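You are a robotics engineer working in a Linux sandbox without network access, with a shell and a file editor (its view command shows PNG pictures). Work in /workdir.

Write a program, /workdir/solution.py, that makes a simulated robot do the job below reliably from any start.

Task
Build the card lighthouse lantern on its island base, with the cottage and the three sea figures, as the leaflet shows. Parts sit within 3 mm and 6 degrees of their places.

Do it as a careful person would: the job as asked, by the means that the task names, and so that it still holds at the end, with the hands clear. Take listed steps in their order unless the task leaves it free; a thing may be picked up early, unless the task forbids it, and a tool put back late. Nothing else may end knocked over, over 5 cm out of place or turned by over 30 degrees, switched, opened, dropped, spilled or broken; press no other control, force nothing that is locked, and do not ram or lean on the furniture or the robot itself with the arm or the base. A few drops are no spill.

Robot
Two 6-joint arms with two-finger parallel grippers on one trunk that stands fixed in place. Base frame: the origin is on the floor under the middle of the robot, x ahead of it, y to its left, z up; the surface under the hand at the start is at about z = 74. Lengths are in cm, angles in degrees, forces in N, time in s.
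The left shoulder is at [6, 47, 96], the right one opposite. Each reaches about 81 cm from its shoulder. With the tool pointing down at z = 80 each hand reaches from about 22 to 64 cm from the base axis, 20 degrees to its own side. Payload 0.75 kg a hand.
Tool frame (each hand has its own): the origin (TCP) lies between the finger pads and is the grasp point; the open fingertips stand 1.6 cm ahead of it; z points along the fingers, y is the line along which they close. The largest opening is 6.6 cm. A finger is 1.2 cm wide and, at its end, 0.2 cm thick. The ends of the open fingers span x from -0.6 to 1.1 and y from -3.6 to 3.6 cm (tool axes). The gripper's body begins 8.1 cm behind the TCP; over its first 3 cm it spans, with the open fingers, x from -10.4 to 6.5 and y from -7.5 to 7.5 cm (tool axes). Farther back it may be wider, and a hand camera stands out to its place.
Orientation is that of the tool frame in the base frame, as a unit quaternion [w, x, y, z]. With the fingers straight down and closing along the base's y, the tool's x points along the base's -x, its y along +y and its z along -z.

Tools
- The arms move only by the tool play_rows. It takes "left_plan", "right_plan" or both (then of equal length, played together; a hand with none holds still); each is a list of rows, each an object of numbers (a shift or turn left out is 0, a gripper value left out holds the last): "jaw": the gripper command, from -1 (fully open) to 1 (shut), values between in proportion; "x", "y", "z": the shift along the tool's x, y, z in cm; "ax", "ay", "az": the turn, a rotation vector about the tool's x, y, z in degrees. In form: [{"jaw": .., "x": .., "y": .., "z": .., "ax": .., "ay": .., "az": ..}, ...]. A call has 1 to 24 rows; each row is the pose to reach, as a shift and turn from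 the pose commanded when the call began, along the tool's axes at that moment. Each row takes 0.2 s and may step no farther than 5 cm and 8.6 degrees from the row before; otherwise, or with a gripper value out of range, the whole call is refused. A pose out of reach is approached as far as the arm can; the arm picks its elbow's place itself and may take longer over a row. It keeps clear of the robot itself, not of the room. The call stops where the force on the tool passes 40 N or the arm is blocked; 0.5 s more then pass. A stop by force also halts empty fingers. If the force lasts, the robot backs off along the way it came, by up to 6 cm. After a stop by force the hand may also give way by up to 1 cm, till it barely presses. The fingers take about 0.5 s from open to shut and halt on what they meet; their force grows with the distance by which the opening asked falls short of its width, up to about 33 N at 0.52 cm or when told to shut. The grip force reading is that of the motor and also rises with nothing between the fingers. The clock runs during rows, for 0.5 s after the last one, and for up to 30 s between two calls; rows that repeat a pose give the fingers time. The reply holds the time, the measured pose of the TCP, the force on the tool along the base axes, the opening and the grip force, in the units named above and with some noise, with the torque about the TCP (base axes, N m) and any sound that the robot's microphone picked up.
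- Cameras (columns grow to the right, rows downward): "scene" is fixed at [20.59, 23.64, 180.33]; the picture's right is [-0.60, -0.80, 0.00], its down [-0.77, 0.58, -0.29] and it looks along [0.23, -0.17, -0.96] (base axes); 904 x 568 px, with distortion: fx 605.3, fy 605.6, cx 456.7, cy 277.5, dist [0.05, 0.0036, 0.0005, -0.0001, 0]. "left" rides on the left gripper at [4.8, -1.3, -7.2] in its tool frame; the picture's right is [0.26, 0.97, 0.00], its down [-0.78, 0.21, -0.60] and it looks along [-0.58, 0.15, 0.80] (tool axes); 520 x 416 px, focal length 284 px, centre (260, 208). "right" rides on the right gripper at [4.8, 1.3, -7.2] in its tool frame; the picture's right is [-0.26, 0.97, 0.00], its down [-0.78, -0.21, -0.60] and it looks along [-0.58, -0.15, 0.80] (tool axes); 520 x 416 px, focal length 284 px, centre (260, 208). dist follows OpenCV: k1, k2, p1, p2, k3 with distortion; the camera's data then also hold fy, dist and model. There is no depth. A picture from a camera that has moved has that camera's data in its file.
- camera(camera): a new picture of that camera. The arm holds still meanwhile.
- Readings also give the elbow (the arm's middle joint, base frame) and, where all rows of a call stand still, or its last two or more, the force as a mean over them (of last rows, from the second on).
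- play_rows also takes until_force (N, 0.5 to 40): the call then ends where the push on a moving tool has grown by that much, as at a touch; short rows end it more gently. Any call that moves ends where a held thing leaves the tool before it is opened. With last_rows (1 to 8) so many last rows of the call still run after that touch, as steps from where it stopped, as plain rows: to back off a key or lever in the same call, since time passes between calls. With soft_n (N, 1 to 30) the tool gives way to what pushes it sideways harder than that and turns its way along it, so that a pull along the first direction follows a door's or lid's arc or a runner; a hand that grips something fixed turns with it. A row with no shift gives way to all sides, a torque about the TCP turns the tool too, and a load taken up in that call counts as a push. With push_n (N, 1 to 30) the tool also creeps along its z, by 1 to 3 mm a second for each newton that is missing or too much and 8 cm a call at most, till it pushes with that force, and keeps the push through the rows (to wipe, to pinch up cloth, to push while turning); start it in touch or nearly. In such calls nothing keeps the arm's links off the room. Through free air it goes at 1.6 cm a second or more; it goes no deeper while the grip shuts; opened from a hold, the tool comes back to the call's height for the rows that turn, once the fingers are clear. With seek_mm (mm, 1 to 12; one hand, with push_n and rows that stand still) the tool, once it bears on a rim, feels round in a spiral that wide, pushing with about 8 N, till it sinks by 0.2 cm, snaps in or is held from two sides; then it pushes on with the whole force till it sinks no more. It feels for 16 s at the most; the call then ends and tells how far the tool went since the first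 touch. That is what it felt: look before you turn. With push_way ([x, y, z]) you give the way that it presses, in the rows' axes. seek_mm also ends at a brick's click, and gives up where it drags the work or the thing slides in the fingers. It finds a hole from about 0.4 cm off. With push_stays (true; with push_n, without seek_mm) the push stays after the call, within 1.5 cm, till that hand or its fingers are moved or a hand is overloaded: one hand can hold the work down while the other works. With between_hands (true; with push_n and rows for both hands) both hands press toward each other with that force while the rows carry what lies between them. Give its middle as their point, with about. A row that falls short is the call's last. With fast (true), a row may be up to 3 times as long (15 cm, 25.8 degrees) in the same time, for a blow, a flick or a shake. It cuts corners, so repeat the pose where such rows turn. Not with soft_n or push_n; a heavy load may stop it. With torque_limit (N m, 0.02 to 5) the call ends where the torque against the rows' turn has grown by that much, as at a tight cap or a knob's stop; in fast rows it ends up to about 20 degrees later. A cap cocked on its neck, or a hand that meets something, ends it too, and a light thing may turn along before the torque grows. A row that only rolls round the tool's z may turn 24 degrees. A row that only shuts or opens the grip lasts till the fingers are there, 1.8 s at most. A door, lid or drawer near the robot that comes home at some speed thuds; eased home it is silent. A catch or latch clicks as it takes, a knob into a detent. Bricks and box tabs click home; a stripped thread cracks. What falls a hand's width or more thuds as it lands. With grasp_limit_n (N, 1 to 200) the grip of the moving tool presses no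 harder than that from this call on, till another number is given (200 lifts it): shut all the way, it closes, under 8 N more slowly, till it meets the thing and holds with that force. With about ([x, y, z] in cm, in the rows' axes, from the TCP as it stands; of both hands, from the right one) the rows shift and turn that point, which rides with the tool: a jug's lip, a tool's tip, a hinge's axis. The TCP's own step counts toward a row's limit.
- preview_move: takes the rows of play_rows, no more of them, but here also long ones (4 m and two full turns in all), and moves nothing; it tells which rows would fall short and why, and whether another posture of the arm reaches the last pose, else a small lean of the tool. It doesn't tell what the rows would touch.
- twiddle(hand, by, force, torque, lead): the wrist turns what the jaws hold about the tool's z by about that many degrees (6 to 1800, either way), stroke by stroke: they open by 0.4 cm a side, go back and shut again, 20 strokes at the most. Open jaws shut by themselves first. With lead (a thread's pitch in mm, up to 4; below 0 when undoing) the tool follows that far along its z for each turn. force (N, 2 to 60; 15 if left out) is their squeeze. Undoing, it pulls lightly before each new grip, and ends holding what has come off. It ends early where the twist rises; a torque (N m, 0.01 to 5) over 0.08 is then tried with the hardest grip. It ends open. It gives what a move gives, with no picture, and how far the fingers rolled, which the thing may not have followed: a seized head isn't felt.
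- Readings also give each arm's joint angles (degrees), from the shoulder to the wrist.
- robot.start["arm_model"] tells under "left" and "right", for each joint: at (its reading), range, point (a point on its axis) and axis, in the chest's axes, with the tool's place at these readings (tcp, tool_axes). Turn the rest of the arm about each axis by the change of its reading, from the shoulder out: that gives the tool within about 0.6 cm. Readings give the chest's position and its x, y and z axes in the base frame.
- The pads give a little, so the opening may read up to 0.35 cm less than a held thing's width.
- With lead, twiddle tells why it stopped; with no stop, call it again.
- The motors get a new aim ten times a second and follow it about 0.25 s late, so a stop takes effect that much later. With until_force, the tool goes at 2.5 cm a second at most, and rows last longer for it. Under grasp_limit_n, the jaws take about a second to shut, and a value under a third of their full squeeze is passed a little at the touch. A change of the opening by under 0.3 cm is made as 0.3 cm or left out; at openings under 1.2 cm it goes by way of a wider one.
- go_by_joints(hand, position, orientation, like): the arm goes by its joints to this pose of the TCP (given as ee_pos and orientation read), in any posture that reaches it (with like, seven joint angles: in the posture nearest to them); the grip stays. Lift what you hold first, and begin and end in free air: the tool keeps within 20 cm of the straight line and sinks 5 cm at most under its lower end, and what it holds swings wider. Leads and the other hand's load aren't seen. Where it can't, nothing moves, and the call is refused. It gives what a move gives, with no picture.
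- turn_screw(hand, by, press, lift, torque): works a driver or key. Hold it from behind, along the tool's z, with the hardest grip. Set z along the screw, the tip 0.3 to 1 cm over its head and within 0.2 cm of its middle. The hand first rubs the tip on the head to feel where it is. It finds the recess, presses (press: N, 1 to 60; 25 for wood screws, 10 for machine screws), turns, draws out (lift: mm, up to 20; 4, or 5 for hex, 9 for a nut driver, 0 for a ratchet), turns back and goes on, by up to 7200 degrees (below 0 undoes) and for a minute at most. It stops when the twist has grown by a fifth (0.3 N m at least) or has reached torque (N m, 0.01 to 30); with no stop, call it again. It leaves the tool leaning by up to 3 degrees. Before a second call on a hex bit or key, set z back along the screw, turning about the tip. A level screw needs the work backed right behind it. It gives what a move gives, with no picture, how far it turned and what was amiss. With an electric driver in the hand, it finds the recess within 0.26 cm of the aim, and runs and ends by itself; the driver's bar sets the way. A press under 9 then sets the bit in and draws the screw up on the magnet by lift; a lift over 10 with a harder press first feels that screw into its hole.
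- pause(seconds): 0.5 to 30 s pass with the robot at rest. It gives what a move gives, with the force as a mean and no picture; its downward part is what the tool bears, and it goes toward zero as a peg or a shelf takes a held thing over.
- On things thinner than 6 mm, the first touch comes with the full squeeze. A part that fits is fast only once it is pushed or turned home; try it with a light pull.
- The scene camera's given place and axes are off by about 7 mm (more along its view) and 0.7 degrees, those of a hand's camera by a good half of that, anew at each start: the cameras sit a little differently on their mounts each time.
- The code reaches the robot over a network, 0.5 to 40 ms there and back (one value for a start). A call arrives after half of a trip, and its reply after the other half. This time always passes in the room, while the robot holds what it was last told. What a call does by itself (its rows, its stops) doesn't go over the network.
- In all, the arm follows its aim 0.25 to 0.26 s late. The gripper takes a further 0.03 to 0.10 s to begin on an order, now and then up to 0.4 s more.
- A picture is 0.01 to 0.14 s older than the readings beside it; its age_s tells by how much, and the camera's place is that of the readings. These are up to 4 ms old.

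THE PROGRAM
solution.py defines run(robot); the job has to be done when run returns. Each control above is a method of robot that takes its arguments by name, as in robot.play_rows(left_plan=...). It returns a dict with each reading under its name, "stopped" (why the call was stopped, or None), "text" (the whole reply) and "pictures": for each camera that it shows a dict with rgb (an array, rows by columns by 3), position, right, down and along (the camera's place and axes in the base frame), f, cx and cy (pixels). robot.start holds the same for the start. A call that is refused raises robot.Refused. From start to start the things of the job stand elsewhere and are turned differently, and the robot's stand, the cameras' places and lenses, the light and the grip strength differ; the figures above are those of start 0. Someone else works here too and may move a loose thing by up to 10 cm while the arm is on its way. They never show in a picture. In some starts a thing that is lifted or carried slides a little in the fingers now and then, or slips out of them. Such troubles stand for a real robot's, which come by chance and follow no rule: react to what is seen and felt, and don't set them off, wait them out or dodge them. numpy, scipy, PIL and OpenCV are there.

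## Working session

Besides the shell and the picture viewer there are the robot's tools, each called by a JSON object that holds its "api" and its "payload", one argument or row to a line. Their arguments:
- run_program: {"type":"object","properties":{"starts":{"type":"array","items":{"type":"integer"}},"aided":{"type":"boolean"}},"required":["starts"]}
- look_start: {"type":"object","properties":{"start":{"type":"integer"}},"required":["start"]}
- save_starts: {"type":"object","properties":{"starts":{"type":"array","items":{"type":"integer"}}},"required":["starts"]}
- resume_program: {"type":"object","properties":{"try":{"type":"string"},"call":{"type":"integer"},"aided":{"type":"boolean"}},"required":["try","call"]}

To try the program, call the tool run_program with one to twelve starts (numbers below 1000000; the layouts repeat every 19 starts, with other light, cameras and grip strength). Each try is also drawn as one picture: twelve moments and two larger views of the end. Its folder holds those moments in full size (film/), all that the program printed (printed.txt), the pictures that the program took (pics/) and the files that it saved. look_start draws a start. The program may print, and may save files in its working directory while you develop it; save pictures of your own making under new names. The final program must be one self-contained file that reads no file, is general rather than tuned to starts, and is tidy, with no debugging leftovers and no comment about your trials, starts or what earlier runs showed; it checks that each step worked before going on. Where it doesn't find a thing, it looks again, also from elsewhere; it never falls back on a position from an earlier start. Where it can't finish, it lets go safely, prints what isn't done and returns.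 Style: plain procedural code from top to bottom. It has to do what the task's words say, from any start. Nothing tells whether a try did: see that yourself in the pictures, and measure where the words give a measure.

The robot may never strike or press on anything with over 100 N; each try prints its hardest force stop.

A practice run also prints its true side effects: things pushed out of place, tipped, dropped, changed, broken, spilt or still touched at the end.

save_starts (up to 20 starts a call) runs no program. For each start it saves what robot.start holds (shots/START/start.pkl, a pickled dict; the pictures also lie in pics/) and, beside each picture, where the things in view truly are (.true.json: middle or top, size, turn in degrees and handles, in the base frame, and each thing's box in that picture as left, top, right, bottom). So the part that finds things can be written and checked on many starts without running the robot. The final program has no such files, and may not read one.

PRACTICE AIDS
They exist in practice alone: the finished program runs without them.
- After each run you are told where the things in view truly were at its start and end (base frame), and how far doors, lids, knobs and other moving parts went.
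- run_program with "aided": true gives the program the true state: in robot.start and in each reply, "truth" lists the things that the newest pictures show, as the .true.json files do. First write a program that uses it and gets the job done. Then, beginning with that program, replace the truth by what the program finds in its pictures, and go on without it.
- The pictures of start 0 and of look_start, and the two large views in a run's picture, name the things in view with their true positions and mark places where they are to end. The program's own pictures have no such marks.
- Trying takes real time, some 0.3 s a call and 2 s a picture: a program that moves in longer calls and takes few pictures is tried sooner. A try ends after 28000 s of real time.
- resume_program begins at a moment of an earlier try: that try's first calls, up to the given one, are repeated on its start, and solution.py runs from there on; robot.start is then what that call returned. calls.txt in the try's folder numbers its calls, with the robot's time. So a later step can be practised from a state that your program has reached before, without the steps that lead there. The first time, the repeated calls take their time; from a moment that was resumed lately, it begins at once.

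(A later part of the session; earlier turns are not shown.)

```bash
cd /workdir; ls; ls dev tmp | head -150; wc -l dev/p*.py; cat tmp/lg.sh
```

```text
dev
pics
runs
shots
solution.py
start0
tmp
dev:
build.py
calib.py
core.py
full.py
hooks.py
kin0.py
lib0.py
m_all.py
m_ease.py
m_rep.py
m_slot.py
m_survey.py
p0_head.py
p1_shapes.py
p1b_dims.py
p2_vision.py
p3_arm.py
p4_belief.py
p5_plan.py
p6_grasp.py
p7_work.py
p9_main.py
p9_run.py

tmp:
a.png
b.png
b1.py
ba.py
cmp.py
coast.py
col.py
crop.py
d1.py
d10.py
d11.py
d12.py
d12.txt
d13.py
d14.py
d15.py
d16.py
d2.py
d3.py
d4.py
d5.py
d6.py
d7.py
d8.py
d9.py
dev_023
dev_026
dev_028
dr2.py
dr3.py
drift.py
e1.py
e2.py
e3.py
e4.py
e5.py
e6.py
e7.py
ed.py
f1.py
f2.py
g.py
g1.py
g2.py
g3.py
i1.py
i2.py
k1.py
k2.py
k3.py
k4.py
k5.py
l1.py
l2.py
lay.py
leaf.png
lg.sh
m1.png
m2.png
m2.py
m3.png
mont.py
mounts.pk
o0.txt
o1
o1.txt
o2
o2.txt
ortho.py
p2_old.py
p4_before_island.py
pk.py
pl.py
plot.py
poses4.pk
q1.py
r1.py
s1.py
sfm.py
shapes_before.pk
sheet.py
st1.py
st2.py
st3.py
t1.py
undef.py
v1.py
w1.pk
w1.py
w2.pk
w2.py
w3.py
w4.pk
w4.py
w5.pk
w5.py
w6.py
w7.py
w8.pk
w8.py
zoom.py
   63 dev/p0_head.py
  119 dev/p1_shapes.py
  161 dev/p1b_dims.py
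  246 dev/p2_vision.py
  209 dev/p3_arm.py
  421 dev/p4_belief.py
  184 dev/p5_plan.py
  168 dev/p6_grasp.py
  398 dev/p7_work.py
   53 dev/p9_main.py
   92 dev/p9_run.py
 2114 total
#!/bin/bash
# lg.sh run_start [pattern-to-start] [exclude] [end pattern]
IFS=_ read r s <<< "$1"
f=$(ls -d /workdir/runs/$(printf %03d $r)_start${s:-*} | head -1)/log.txt
sed -n "/${2:-PLAN}/,/${4:-END}/{p;/${4:-END}/q}" $f | grep -v -E "${3:- sight | PIC |travel|identify|steer}" | cut -c1-170
```

```bash
cd /workdir; cat dev/p5_plan.py dev/p6_grasp.py
```

```text
# ---------------------------------------------------------------- planning

def hull(points, margin):
    """A convex piece as the planes of its faces, moved out by a margin, and points along its edges."""
    shell = ConvexHull(points)
    ends = np.array(points)[shell.simplices]
    rims = np.linspace(ends, np.roll(ends, 1, 1), 4, endpoint=False).reshape(-1, 3)
    return np.unique(shell.equations.round(4), axis=0) - [0, 0, 0, margin], np.unique(rims.round(3), axis=0), margin


def box_corners(x0, x1, y0, y1, z0, z1):
    return [(x, y, z) for x in (x0, x1) for y in (y0, y1) for z in (z0, z1)]


PALM_PIECES = [hull(box_corners(*box), .5) for box in PALM]
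FINGER_PIECES = [(sign, hull(np.unique(SHAPES[part + side]['tris'].reshape(-1, 3), axis=0), margin))
                 for part, margin in (('finger_', .05), ('knuckle_', .3)) for side, sign in (('a', 1), ('b', -1))]
SPARSE = {kind: shape['points'][np.unique(np.round(shape['points'] / .35), axis=0, return_index=True)[1]]
          for kind, shape in SHAPES.items()}
BULK = {kind: hull(SPARSE[kind][::3] if kind in ROUND else SPARSE[kind], 0) for kind in ROUND + CARDS + ('roof',)}


def pieces_of(opening, load=None):
    """The gripper, and a load as (kind, grip), as convex pieces in the tool's frame."""
    placed = [(pose(), piece) for piece in PALM_PIECES]
    placed += [(pose(sign * opening / 2 * Y), piece) for sign, piece in FINGER_PIECES]
    if load:
        placed.append((load[1], BULK[load[0]]))
    planes = [piece[0] @ inv(T) for T, piece in placed]
    return dict(planes=np.vstack(planes).astype(np.float32), starts=np.cumsum([0] + [len(p) for p in planes[:-1]]),
                points=np.vstack([apply(T, piece[1]) for T, piece in placed]),
                margins=np.concatenate([np.full(len(piece[1]), piece[2]) for _, piece in placed]))


def pieces_now(hand):
    return pieces_of(hand['opening'], hand['load'] and (kind_of(hand['load']), hand['grip']))


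def clutter(poses):
    """Points on things at these poses and on the card holders."""
    points = [apply(T, SPARSE[kind_of(name)]) for name, T in poses.items() if name != 'island']
    points += [apply(T, SPARSE[kind]) for kind, T, _ in holders()]
    return np.vstack([np.zeros((0, 3))] + points)


def standing(*left_out):
    held = [hand['load'] for hand in hands.values()]
    return {name: thing['pose'] for name, thing in things.items() if name not in left_out and name not in held}


def arm_points(hand, q, pieces):
    """Points on a gripper, its load and the forearm."""
    T = true_tool(hand, q)
    elbow = apply(pose(hand['shoulder'], q[0] * Z) @ pose(turn=q[1] * Y), LINKS[2])
    forearm = np.linspace(elbow, T[:3, 3] - WRIST * T[:3, 2], 12)[:, None] + 3.5 * np.r_[np.eye(3), -np.eye(3)]
    return np.vstack([apply(T, pieces['points']), forearm.reshape(-1, 3)])


def clearance(T, pieces, points, grounded=True):
    """The free distance round the gripper at this pose, up to 3 cm."""
    own = apply(T, pieces['points'])
    room = min(3, (own[:, 2] - ground(own) - pieces['margins']).min()) if grounded else 3
    near = points[((points > own.min(0) - 3) & (points < own.max(0) + 3)).all(1)]
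    if room > 0 and len(near):
        outside = (pieces['planes'] @ inv(T)).astype(np.float32) @ np.c_[near, np.ones(len(near))].T.astype(np.float32)
        room = min(room, np.maximum.reduceat(outside, pieces['starts']).min())
    return room


def leaning(azimuth, lean):
    """The tool pointing down and leaning towards an azimuth, with its camera behind."""
    return pose(turn=azimuth * Z) @ pose(turn=(180 - lean) * Y)


def raised(T, height):
    return pose(height * Z) @ T


def detours(start, goal):
    """Ways between two postures: straight, over and round what lies between, and then by chance."""
    up, back = np.array([0, -1, .25, 0, .75, 0]), np.array([0, -1, 1.2, 0, -.2, 0])
    yield [goal]
    for rise, retreat in ((4, 0), (0, 8), (9, 0), (6, 10), (16, 0), (0, 22), (14, 14), (25, 10)):
        yield [q + rise * up + retreat * back for q in (start, goal)] + [goal]
    rng = np.random.default_rng(0)
    for _ in range(80):
        yield [q + rng.uniform(0, 20) * up + rng.uniform(0, 25) * back + rng.normal(0, 6, 6)
               for q in (start, goal)] + [goal]


def route(hand, goal):
    """Postures that lead to the goal clear of all things, of the other hand and of the bench, or None."""
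    start, pieces, far = hand['q'], pieces_now(hand), other(hand)
    points, partner = clutter(standing()), arm_points(far, far['q'], pieces_now(far))

    def room(T):
        height = apply(T, pieces['points'])[:, 2].min() - MAT
        return np.array([clearance(T, pieces, points), clearance(T, pieces, partner, False) - .5, height - 4])

    def free(q, margin):
        T = true_tool(hand, q)
        near_ends = [np.minimum(spare, margin) - .25 + margin / 9 * norm(T[:3, 3] - end[:3, 3]) for end, spare in ends]
        return (room(T) >= np.minimum(np.minimum(*near_ends), margin)).all()

    if min(clearance(raised(true_tool(hand, goal), -depth), pieces, partner, False) for depth in (0, 5)) < 2:
        return None
    ends = [(T, room(T)) for T in (true_tool(hand, start), true_tool(hand, goal))]
    for margin in (2.3, 1.3):
        for path in detours(start, goal):
            path = [np.clip(q, LOWEST, HIGHEST) for q in path[:-1]] + [goal]
            if all(free(q, margin) for a, b in zip([start] + path, path) for q in between(hand, a, b, 1.5, 5)):
                return path
    return None


def travel(hand, goal):
    """Move a hand through free air, if need be after the other one has made way."""
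    for _ in range(2):
        path = route(hand, goal)
        note('travel', hand['side'], goal, path and len(path))  #DBG
        if path:
            return drive(hand, path)
        drive(other(hand), route(other(hand), other(hand)['rest']) or [])
    give_up(f"the {hand['side']} hand finds no free way")


def widen(hand):
    """Open an empty hand fully, out of its camera's way, where there is room for that."""
    if hand['jaw'] > -1 and clearance(hand['tool'], pieces_of(WIDEST), clutter(standing())) > .5:
        set_jaws(hand, WIDEST)


def park(hand):
    if norm(hand['q'] - hand['rest']) > 8:
        travel(hand, hand['rest'])


def vantages(hand, target, distances, leans, avoid=np.zeros((0, 3))):
    """Free poses from which the hand's camera has the target between its fingers, with their costs."""
    pieces, points = pieces_of(WIDEST), clutter(standing())
    ray = hand['mount'][:3, :3] @ unit(np.array([0, -.12, 1]))
    options = []
    for azimuth in range(-120, 121, 15):
        for lean in leans:
            for rank, distance in enumerate(distances):
                T = leaning(azimuth, lean)
                T[:3, 3] = target - apply(T, hand['mount'][:3, 3] + distance * ray)
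                cost = strain(posture(hand, T)) + .3 * rank
                if cost < 2.5 and clearance(T, pieces, points) > 1.5 and clearance(T, pieces, avoid, False) > 2.5:
                    options.append((cost, T))
    return sorted(options, key=lambda option: option[0])


def inspect(hand, target, distance, lean, nth, thorough):
    """Search a place on the bench with a hand's camera, if the hand can get a view of it."""
    options = vantages(hand, np.array(target), (distance, distance + 5), (lean, lean + 15))
    if options:
        travel(hand, posture_for(hand, options[min(nth, len(options) - 1)][1]))
        widen(hand)
        view = look(hand)
        review(view)
        if thorough:
            discover(view, tumbled=True)


def survey():
    """Look where parts were last, then over the whole bench from ever new places, until all are found."""
    rounds = [(32, 5, 0, ((52, 8), (36, 12), (38, 36), (62, 34))),
              (24, 0, 0, ((52, 18), (34, 6), (34, 28), (46, 42), (62, 6), (66, 28))),
              (26, 20, 3, ((48, 10), (32, 18), (40, 44), (62, 16), (64, 42)))]
    while world['leads']:
        lead = world['leads'].pop()
        for distance, lean, nth in ((30, 5, 0), (26, 15, 4)):
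            if missing():
                inspect(hands['left' if lead[1] > -3 else 'right'], lead, distance, lean, nth, nth > 0)
    for number, (distance, lean, nth, spots) in enumerate(rounds):
        for hand in hands.values():
            for x, y in spots:
                if missing():
                    park(other(hand))
                    inspect(hand, (x, y * np.sign(hand['shoulder'][1]), MAT), distance, lean, nth, number > 0)
    world['leads'].clear()


# ---------------------------------------------------------------- seats and grips

def seat(spot, z, entry, support='island', yaw=0, lead=.45, clear=0, drops=(0,)):
    """A part's place on the island, with the heights over it at which it enters, is clear and may be let go.

    The part is lined up by its lead above the entry.
    """
    return dict(pose=pose((*spot, z), yaw * Z), entry=entry, lead=lead, clear=max(entry + lead + 1.5, clear + 2),
                drops=drops, support=support, final=True)


COTTAGE = np.mean(GABLE_SLOTS, axis=0)
NOTCH = 1.97
EASY_REACH = (38, 4)
LANTERN = DECK + 5 * DRUM['height'] + GALLERY_DECK
SEATS = {
    'gable a': seat(GABLE_SLOTS[0], DECK - 1, 1, yaw=90),
    'gable b': seat(GABLE_SLOTS[1], DECK - 1, 1, yaw=90),
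    'wall a': seat(COTTAGE + (1.92, 0), DECK, 4.9, drops=(0, .7, 1.4)),
    'wall b': seat(COTTAGE - (1.92, 0), DECK, 4.9, drops=(0, .7, 1.4)),
    'roof': seat(COTTAGE, DECK + 3.65, 1.15, clear=2.6),
    **{name: seat(SPIGOT, DECK + k * DRUM['height'], DRUM['spigot'], (('island',) + ROUND)[k])
       for k, name in enumerate(ROUND[:6])},
    'light': seat(SPIGOT, LANTERN, .6, 'gallery', clear=1.1),
    'glazing': seat(SPIGOT, LANTERN, .6, 'gallery', lead=2.9),
    'dome': seat(SPIGOT, LANTERN + GLAZING_TOP - DOME_PLUG, DOME_PLUG, 'glazing'),
    **{name: seat(spot, DECK - 1, 1) for name, spot in FIGURE_SLOTS.items()}}

# The point of the tool that meets a part, and for each kind its width and the places where it may be met.
CONTACT = np.array([.36, 0, 1.15])
GRIPS = dict(
    gable=(.2, [(0, 0, 5.3)]), wall=(.2, [(0, y, 3.35) for y in (0, -1.3, 1.3)]), roof=(1.55, [(0, 0, 4.25)]),
    **{name: (2 * radius - .22, [(0, 0, 2.)]) for name, radius in zip(ROUND, DRUMS)},
    gallery=(5.66, [(0, 0, 1.2)]), light=(2.4, [(0, 0, 1.6)]), glazing=(3.99, [(0, 0, 3.85)]),
    dome=(4.6, [(0, 0, 1.35)]), whale=(.2, [(0, 0, 3.5), (0, -1.3, 3.7), (0, -2, 3.6)]),
    seahorse=(.2, [(0, 0, 4.9)]), boat=(.2, [(0, 0, 4.5)]))


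def seated(name):
    return things.get(name, {}).get('seated', False)


def seat_of(name):
    """Where a part belongs, going by the part that bears it where that is in place."""
    entry = SEATS[name]
    if seated(entry['support']):
        T = things[entry['support']]['pose'] @ inv(SEATS[entry['support']]['pose']) @ entry['pose']
        return dict(entry, pose=T)
    return dict(entry, pose=things['island']['pose'] @ entry['pose'])


def spins(kind):
    """The turns about its upright axis that leave a part as it was."""
    count = 24 if kind in ROUND else 1 if kind in FIGURE_SLOTS else 2
    return [pose(turn=360 * k / count * Z) for k in range(count)]


def grips(kind):
    """Poses of the tool on a part, and what speaks against each."""
    azimuths = (0,) if kind in ROUND else (0, 90) if kind == 'roof' else (90, -90) if kind in FIGURE_SLOTS else (90,)
    leans = np.r_[-175:-60:10, -60:61:5, 65:180:10] if kind in ROUND else np.r_[-60:61:5]
    return [(pose(place) @ leaning(azimuth, lean) @ pose(-CONTACT),
             .06 * place[1] ** 2 + .4 * (min(abs(lean), 90) / 45) ** 2)
            for place in GRIPS[kind][1] for azimuth in azimuths for lean in leans]


def loose_opening(kind):
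    return min(GRIPS[kind][0] + 1.2, WIDEST)


def way_out(T):
    """The upward direction in which open fingers leave a part."""
    return unit(Z - T[2, 1] * T[:3, 1])


def awkwardness(hand, T, pieces, points, clear, worst=np.inf):
    """What speaks against the tool coming down to this pose from so far above it."""
    if T[2, 2] > -.35 or abs(T[2, 1]) > .6:
        return np.inf
    cost = strain(posture(hand, T) - hand['error'][:6]) + 4 * T[2, 1] ** 2
    if cost < worst:
        above = pose(clear * way_out(T)) @ T
        cost += strain(posture(hand, above) - hand['error'][:6]) / 2
        cost += sum(2 * np.exp(-norm(gap(T, failed) / np.repeat([6, 25], 3)) ** 2) for failed in hand['failures'])
    if cost < worst:
        room = min(clearance(T, pieces, points), clearance(above, pieces, points))
        return cost + 2 * max(.9 - room, 0) ** 2 if room > .1 else np.inf
    return np.inf


def best_spin(hand, kind, T, grip, pieces, points, clear):
    """The least awkward of the tool poses that hold a part at pose T in this grip."""
    best = (np.inf, T @ grip)
    for spin in spins(kind):
        cost = awkwardness(hand, T @ spin @ grip, pieces, points, clear, best[0])
        best = min(best, (cost, T @ spin @ grip), key=lambda entry: entry[0])
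    return best


def ratings(kind, T, scene, clear, heights=(0,)):
    """For each hand and grip, how awkward it is to take or leave a part at this pose."""
    pieces, points = pieces_of(loose_opening(kind)), clutter(scene)
    if kind == 'roof':
        points = np.vstack([points, apply(T, SPARSE[kind][SPARSE[kind][:, 2] < 3])])
    costs = [[[best_spin(hand, kind, raised(T, h), grip, pieces, points, clear - h)[0] + .2 * h + cost / 2
               for h in heights] for grip, cost in grips(kind)] for hand in hands.values()]
    return np.min(costs, axis=2)


def free_spots(scene):
    """Three spots on the mat, well apart and away from all things."""
    points, spots = clutter(scene), []
    grid = [(x, y, 0) for x in range(-16, 8, 2) for y in range(-14, 29, 2) if x < -12 or y > 18]
    grid = apply(things['island']['pose'], grid)
    merit = norm(grid[:, None, :2] - points[::5, :2], axis=-1).min(1, initial=9)
    merit -= .04 * norm(grid[:, :2] - EASY_REACH, axis=1)
    for _ in range(3):
        spots.append(grid[merit.argmax()])
        merit[norm(grid - spots[-1], axis=1) < 9] = -9
    return spots


def resting_places(name, scene):
    """Free places where a part may be set down, to be taken anew."""
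    kind, kit = kind_of(name), things['island']['pose']
    if kind in CARDS:
        free = [figure for figure in FIGURE_SLOTS if kind in FIGURE_SLOTS and figure != kind
                and all(norm(T[:2, 3] - seat_of(figure)['pose'][:2, 3]) > 2 for T in scene.values() if T is not kit)]
        return [dict(seat_of(figure), final=False) for figure in free]
    turns = [pose(turn=yaw * Z) for yaw in range(0, 180, 45)] if kind == 'roof' else [pose()]
    if kind in ROUND and things[name]['pose'][2, 2] < .5:
        turns += [pose(turn=yaw * Z) @ pose(turn=90 * Y) for yaw in range(0, 360, 45)]
    places = []
    for spot in free_spots(scene):
        for T in turns:
            shift = spot - apply(T, SHAPES[kind]['centre']) * (1, 1, 0) - apply(T, SPARSE[kind])[:, 2].min() * Z
            places.append(dict(seat((0, 0), 0, 0, clear=1), pose=pose(shift) @ T, final=False))
    return places


def plan(name, scene, early=None):
    """The next move of a part on its way to the seat: cost, hand, grip and the place to leave it.

    Where no good grip serves both ends, the part goes by way of one or two resting places.  With an
    early scene, it has to go to a resting place now, and on to its seat in the later scene.
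    """
    kind, goal = kind_of(name), seat_of(name)
    last = ratings(kind, goal['pose'], scene, goal['clear'], goal['drops'])
    first = ratings(kind, things[name]['pose'], early or scene, 4)
    options = [] if early else [((first + last).min(), first + last, goal)]
    if early or options[0][0] > 4:
        places = resting_places(name, {**scene, **(early or {})} if kind in CARDS else early or scene)
        stages = [ratings(kind, place['pose'], scene, place['clear']) for place in places]
        onward = [(stage + last).min() for stage in stages]
        for stage, direct, place in zip(stages, onward, places):
            rest = min(direct, min((stage + second).min() + cost + 2 for second, cost in zip(stages, onward)))
            options.append(((first + stage).min() + rest + 1.5, first + stage, place))
    cost, table, place = min(options, key=lambda option: option[0], default=(np.inf, first, goal))
    side, number = np.unravel_index(table.argmin(), table.shape)
    return cost, list(hands.values())[side], grips(kind)[number][0], place


def scene_before(name):
    """The bench as it will be when a part's turn comes."""
    before = STEPS[:STEPS.index(name)]
    return {**standing(name), **{done: seat_of(done)['pose'] for done in before}}
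```

```bash
cd /workdir; cat dev/p7_work.py
```

```text
# ---------------------------------------------------------------- taking and leaving

def holding(hand):
    width = GRIPS[kind_of(hand['load'])][0]
    return max(width - .6, .035) < hand['opening'] < width + .3


def hover(hand, T, height):
    """The pose, so far out of a grip, from which the nimble joints alone bring the tool down to pose T."""
    q = posture_for(hand, T)
    return true_tool(hand, q + nimble_step(hand, q, height * way_out(T), apply(T, CONTACT)))


def approach(hand, name, grip):
    """Look at a part from close by and bring the open fingers round it. Returns the tool's pose on the part."""
    kind = kind_of(name)
    pieces, points = pieces_of(loose_opening(kind)), clutter(standing(name))
    hold = inv(things[name]['pose']) @ best_spin(hand, kind, things[name]['pose'], grip, pieces, points, 4)[1]
    T = things[name]['pose'] @ hold
    hand['failures'].append(T)
    way, focus = way_out(T), pose(CONTACT)
    wide = min(clearance(pose(h * way) @ T, pieces_of(WIDEST), points) for h in (0, 4)) > .7
    opening = WIDEST if wide else loose_opening(kind)
    if opening < hand['opening']:
        set_jaws(hand, opening)
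    travel(hand, posture_for(hand, pose(4 * way - 3 * T[:3, 2]) @ T))
    set_jaws(hand, opening)
    for attempt in range(3):
        view, planned = look(hand), T
        if not confirm([view], name):
            forget(name)
        review(view)
        T = things[name]['pose'] @ hold if name in things else pose()
        if world['leads'] or norm(gap(T, planned) / np.repeat([2, 12], 3)) > 1:
            hand['failures'].pop()
            give_up(f'things by the {kind} are not where they were')
        if attempt and norm(astray(hand, hover(hand, T, 2.6), focus)) < .5:
            break
        steer(hand, hover(hand, T, 2.6), focus, .2, way)
    tolerance = np.array((.2, .07, .2) if kind in CARDS else (.15, .12, .15))
    for height in (1.7, .8, 0, 0, 0):
        point = apply(hand['tool'], CONTACT)
        ease(hand, apply(T, CONTACT) + height * way - point, point)
        note('   descent', astray(hand, pose(height * way) @ T, focus))  #DBG
        if norm(astray(hand, T, focus) / tolerance) < 1:
            break
    return hold


def take(hand, name, grip):
    """Grip a part and lift it."""
    kind, hold = kind_of(name), approach(hand, name, grip)
    miss = gap(inv(hand['tool']) @ things[name]['pose'] @ hold @ pose(CONTACT), pose(CONTACT))
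    note('  grasp miss', miss, truth(name))  #DBG
    if norm(miss[:3]) > .6:
        give_up(f'the hand did not reach the {kind}')
    set_jaws(hand, 0, 200 if kind in CARDS else 10)
    hand.update(load=name, grip=pose(CONTACT + miss[:3] * (1, 0, 1), miss[3:] * Y) @ pose(-CONTACT) @ inv(hold))
    note('  gripped', name, hand['opening'])  #DBG
    if not holding(hand):
        doubt(name, .3, 5)
        let_go(hand)
        give_up(f'the {kind} was not gripped')
    if things[name].pop('racked', False):
        world['empty holders'].append((holder_of(kind), things[name]['pose'], None))
    believe(name, hand['tool'] @ hand['grip'], .02, .3)
    doubt_grip(hand)
    if not half_in(name):
        creep(hand, 3.5 * Z, foot(hand))
    hand['failures'].clear()


def foot(hand):
    return things[hand['load']]['pose'][:3, 3]


def neighbours(name, T):
    """The two gables or parts of the tower that are nearest to a pose."""
    distances = {part: norm(middle(part) - T[:3, 3]) for part in filter(seated, GABLES + ROUND) if part != name}
    return sorted((part for part in distances if distances[part] < 6.5), key=distances.get)[:2]


def insight(hand, tool, name, fixed):
    """How much a picture from this pose of a hand tells about a part's place against fixed things."""
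    view, bodies = dict(hand['lens'], pose=tool @ hand['mount']), scenery(hand, tool)
    spread = np.zeros((6, 6))
    for names in ([name], fixed):
        points, _, normals, _ = outline(view, [b for b in bodies if b['name'] in names],
                                        [b for b in bodies if b['name'] not in names], 6, np.array([-2., 2.]))
        J = np.einsum('ni,nij->nj', normals, flow(view, points, things[name]['pose'][:3, 3]))
        spread += inv(J.T @ J + inv(spread_of(.5, 5)))
    return inv(spread + spread_of(.01, .2))


def post_watch(hand, name, T):
    """Bring the free hand's camera to where it best sees a part meet its place, the tool at pose T.

    Returns the hands that watch.
    """
    far, spot = other(hand), (T @ hand['grip'])[:3, 3]
    sweep = np.vstack([arm_points(hand, posture_for(hand, raised(T, h)), pieces_now(hand)) for h in (0, 4, 8)])
    fixed = ['island'] + neighbours(name, T @ hand['grip'])
    for distances, leans in (((17, 21, 26), (5, 20, 35)), ((26, 33), (20, 35, 50))):
        hand['tool'] = raised(T, 1)
        things[name]['pose'] = hand['tool'] @ hand['grip']
        own, options = insight(hand, hand['tool'], name, fixed), []
        for cost, tool in vantages(far, spot + 1.5 * Z, distances, leans, sweep)[:40]:
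            spread = inv(own + insight(far, tool, name, fixed))
            blur = np.sqrt(np.trace(spread[:3, :3]) + np.trace(spread[3:5, 3:5]) * .05 ** 2)
            options.append((cost + 40 * blur, tool))
        refresh()
        for cost, tool in sorted(options, key=lambda option: option[0])[:4]:
            path = route(far, posture_for(far, tool))
            note('  watch', cost, tool[:3, 3] - spot, path and len(path))  #DBG
            if path:
                drive(far, path)
                widen(far)
                return [hand, far]
    park(far)
    widen(far)
    return [hand, far]


def watch(eyes, name):
    """Look at a part, and at what it joins, with these hands."""
    views = [look(hand) for hand in eyes]
    for part in neighbours(name, things[name]['pose']):
        for view in views:
            sight(view, part)
    return confirm(views, name)


def check_load(eyes):
    """Make sure of how the part lies in the hand: it may have slid."""
    hand = eyes[0]
    for scale in (4, 8, 8):
        if holding(hand) and watch(eyes, hand['load']):
            return
        doubt_grip(hand, scale)
    give_up(f"the {kind_of(hand['load'])} is not seen in the hand")


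def check_support(eyes, name):
    """Make sure that the part which is to bear the held one is still there."""
    views = [look(hand) for hand in eyes]
    if not any(sight(view, name) for view in views) and any(vanished(view, name) for view in views):
        if confirm(views, name) is False:
            forget(name)
            give_up(f'the {name} has left its place')


def doubt_gables(name):
    """A wall or the roof may have tipped the gables, mostly both alike, within the play of their slots."""
    if name in WALLS + ('roof',):
        alike = np.zeros(len(world['spread']))
        for gable in filter(seated, GABLES):
            doubt(gable, 0, (0, .7, 0))
            alike[ROWS[gable]][3:] = 1.3 * things['island']['pose'][:3, 0] @ things[gable]['pose'][:3, :3]
        world['spread'] += np.outer(alike, alike)


def aim(hand, height):
    """The pose of the tool that has the held part so high over its place.

    The ribs under the roof have to pass between the gables' tips before they can draw them upright.
    """
    support, place = hand['target']
    if hand['load'] == 'roof' and height > .5:
        place = pose(sum(apply(off_seat(name), 7 * Z)[0] for name in filter(seated, GABLES)) / 2 * Y) @ place
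    return raised(things[support]['pose'] @ place @ inv(hand['grip']), height)


def miss(hand, height):
    """The way from the held part to so high over its place."""
    return (aim(hand, height) @ hand['grip'])[:3, 3] - foot(hand)


def stir(hand, height, level, rounds):
    """Circle waist and wrist about the held part's place, so that from a rim it slips down to a level."""
    J, centre, drift = leverage(hand, foot(hand))[:2, [0, 4]], hand['command'], np.zeros(2)
    for k in range(6 * rounds):
        drift = np.clip(drift + .3 * np.linalg.solve(J.T @ J + .002 * np.eye(2), J.T @ miss(hand, height)[:2]), -.6, .6)
        phase = np.radians(60 * k)
        waist, wrist = drift + (1 + k / 16) * np.array([.5 * np.sin(phase), -.8 * np.cos(phase)])
        glide(hand, centre + (waist, 0, 0, 0, wrist, 0))
        note('    stir', k, miss(hand, height))  #DBG
        if foot(hand)[2] < level:
            break
    return foot(hand)[2] < level


def lower(hand, height, guided=True, rounds=2):
    """Whether the held part goes down, lowered in short steps straight at its place or on the shoulder's arc."""
    while miss(hand, height)[2] < -.14:
        way = miss(hand, height)
        drop = way[2] / np.ceil(-way[2] / .9)
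        level = foot(hand)[2] + drop + .13
        ease(hand, np.r_[way[:2], drop] if guided else drop * slant(hand, foot(hand)), foot(hand))
        note('  lowered' if guided else '  dipped', hand['load'], miss(hand, height))  #DBG
        if guided and miss(hand, height)[2] > -.25:
            break
        if foot(hand)[2] > level and not stir(hand, height, level, rounds):
            return False
    return True


def line_up(hand, gate, lead):
    """Ease the held part on to the arc along which the shoulder will lower it to a height, by a lead above that."""
    for _ in range(4):
        arc = slant(hand, foot(hand))
        way = miss(hand, gate) + lead * arc
        note('  lining', hand['load'], way - way[2] * arc, way[2])  #DBG
        if norm(way - way[2] * arc) < .06 and abs(way[2]) < .25:
            break
        ease(hand, way, foot(hand))


def poise(eyes, place):
    """Hold the part over the mouth of its place, on the arc along which the shoulder will lower it there.

    A wrist that leans gives a little on the way down, so a card's arc crosses its place slightly higher up.
    """
    hand, kind = eyes[0], kind_of(eyes[0]['load'])
    tolerance, higher = ((.045, .045, .22), .15) if kind in CARDS else ((.06, .06, .22), 0)
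    for _ in range(5):
        check_load(eyes)
        q = posture_for(hand, aim(hand, place['entry'] + higher))
        q[1] += (place['lead'] - higher) / leverage(hand, foot(hand))[2, 1]
        if strain(q) == np.inf:
            give_up(f'the {kind} has turned in the hand')
        frame = pose(foot(hand))
        frame[:3, 2] = slant(hand, foot(hand))
        T, focus = true_tool(hand, q), inv(hand['tool']) @ frame
        note('  seen', hand['load'], astray(hand, T, focus), gap(T, hand['tool'])[3:], truth(hand['load']))  #DBG
        if norm(astray(hand, T, focus) / tolerance) < 1.3:
            return
        steer(hand, T, focus, tolerance)


def enter(eyes, place):
    """Bring the held part into the mouth of its place."""
    hand = eyes[0]
    rounds = 4 if kind_of(hand['load']) in CARDS else 2 if hand['load'] in ROUND else 1
    for _ in range(4):
        poise(eyes, place)
        for lead in np.arange(place['lead'], .4, -.8)[1:]:
            line_up(hand, place['entry'], lead)
        if lower(hand, max(place['entry'] - .35, 0), False, rounds):
            return
        ease(hand, miss(hand, place['entry'] + place['lead'] + .5)[2] * slant(hand, foot(hand)), foot(hand))
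        doubt_grip(hand)
        doubt_gables(hand['load'])
    give_up(f"the {kind_of(hand['load'])} does not go in")


def interlock(eyes):
    """Bring the notches of the held wall down over the gables. Raised far, it would draw them out."""
    hand = eyes[0]
    lower(hand, NOTCH + 1)
    for _ in range(4):
        watch(eyes, hand['load'])
        note('  straddling', miss(hand, NOTCH), truth(hand['load']))  #DBG
        if miss(hand, NOTCH)[2] > .3:
            break
        line_up(hand, NOTCH, .4)
        if lower(hand, NOTCH - .35, False, 1):
            break
        ease(hand, .4 * slant(hand, foot(hand)), foot(hand))
        doubt_grip(hand, 2)


def plumb(hand):
    """The joints have play: draw the held part, and with it those below, straight over its place on the island."""
    for _ in range(3):
        way = ((things['island']['pose'] @ SEATS[hand['load']]['pose'])[:3, 3] - foot(hand)) * (1, 1, 0)
        note('  plumb', hand['load'], way)  #DBG
        if norm(way) < .1:
            break
        ease(hand, way, foot(hand))
    for name in filter(seated, ROUND):
        doubt(name, (.06, .06, 0), 0)


def choose_place(hand, places):
    """The first of some places that the held part can be put in, with the tool's pose there and the drop left.

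    If there is none, the part is set down as it is held.
    """
    kind = kind_of(hand['load'])
    pieces, points = pieces_of(loose_opening(kind)), clutter(standing())
    for place in places:
        options = [(*best_spin(hand, kind, raised(place['pose'], drop), inv(hand['grip']), pieces, points,
                               place['clear'] - drop), drop) for drop in place['drops']]
        cost, T, drop = min(options, key=lambda option: option[0] + .2 * option[2])
        if cost < np.inf:
            return place, T, drop
    put_down(hand)
    give_up(f'the {kind} was held askew')


def second_looks(eyes, name):
    """Look at a part as the hands stand, then from other places. Yields each time whether it has been seen."""
    seen = watch(eyes, name)
    yield seen
    for hand in hands.values():
        for _, T in vantages(hand, middle(name), (19, 25), (30, 15, 45))[:1]:
            travel(hand, posture_for(hand, T))
            widen(hand)
            seen = watch([hand], name) or seen
            yield seen


def off_seat(name):
    """A part's pose in the frame of its seat."""
    return inv(seat_of(name)['pose']) @ things[name]['pose']


def half_in(name):
    """Whether a part is a wall that stands between the gables, where it may only go down."""
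    return name in WALLS and norm(off_seat(name)[:2, 3]) < 1 and off_seat(name)[2, 3] < NOTCH + 1


def verify(eyes, name, T, final=True):
    """Make sure that a part is to be seen about pose T and, if that is final, that it sits in its seat.

    A roof that is only a little off may have a rib outside a gable, so the limit is closer at its first try.
    """
    limit = world['first limits'].pop(name, .28) if final else np.inf
    believe(name, T, .15, 3)
    for seen in second_looks(eyes, name):
        offset = off_seat(name)
        note('  left', name, seen, offset[:3, 3], angle(offset[:3, 2], Z), truth(name))  #DBG
        if seen and (not final or norm(offset[:3, 3]) < limit and angle(offset[:3, 2], Z) < 5.5):
            things[name].update(seated=final, score=2)
            return
    things[name]['seated'] = False
    if not seen:
        forget(name)
    give_up(f'the {kind_of(name)} is not where it was put')


def leave(hand, places):
    """Lower the held part into a place, let go and see whether it sits there."""
    name, (place, T, drop) = hand['load'], choose_place(hand, places)
    support = things[place['support']]
    target = inv(support['pose']) @ raised(T, -drop) @ hand['grip']
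    hand['target'] = place['support'], target
    if half_in(name):
        eyes = post_watch(hand, name, T)
    else:
        travel(hand, posture_for(hand, aim(hand, place['clear'] + .5)))
        doubt_grip(hand)
        eyes = post_watch(hand, name, T)
        come_in(hand, aim(hand, place['clear']))
        if place['support'] != 'island':
            check_support(eyes, place['support'])
        enter(eyes, place)
    if name in WALLS:
        interlock(eyes)
    lower(hand, drop)
    doubt_gables(name)
    if watch(eyes, name) and miss(hand, drop)[2] < -.25:
        lower(hand, drop)
    if place['final'] and kind_of(name) not in CARDS:
        plumb(hand)
    note('  in', name, miss(hand, drop), hand['q'], truth(name))  #DBG
    let_go(hand)
    doubt_gables(name)
    verify(eyes, name, support['pose'] @ target, place['final'])
    if place['final'] and name in ROUND:
        pin(name, support['pose'] @ target, (.05, .05, .015), (.2, .2, 90))


def put_down(hand):
    """Set the held part down on the mat just as it is held."""
    name, pieces, points = hand['load'], pieces_now(hand), clutter(standing())
    options = []
    for spot in free_spots(standing()):
        for yaw in range(0, 360, 30):
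            T = pose(spot, yaw * Z) @ pose(-middle(name)) @ hand['tool']
            T = raised(T, MAT + .2 - (apply(T, pieces['points'])[:, 2] - pieces['margins']).min())
            options.append((awkwardness(hand, T, pieces, points, 4), T))
    cost, T = min(options, key=lambda option: option[0])
    if cost == np.inf:
        give_up(f'there is no room to put the {kind_of(name)} down')
    travel(hand, posture_for(hand, raised(T, 4)))
    come_in(hand, T)
    let_go(hand)
    forget(name)


def let_go(hand):
    name, hand['load'] = hand['load'], None
    set_jaws(hand, loose_opening(kind_of(name)))
    creep(hand, 4 * way_out(hand['tool']), apply(hand['tool'], CONTACT))
    widen(hand)
```

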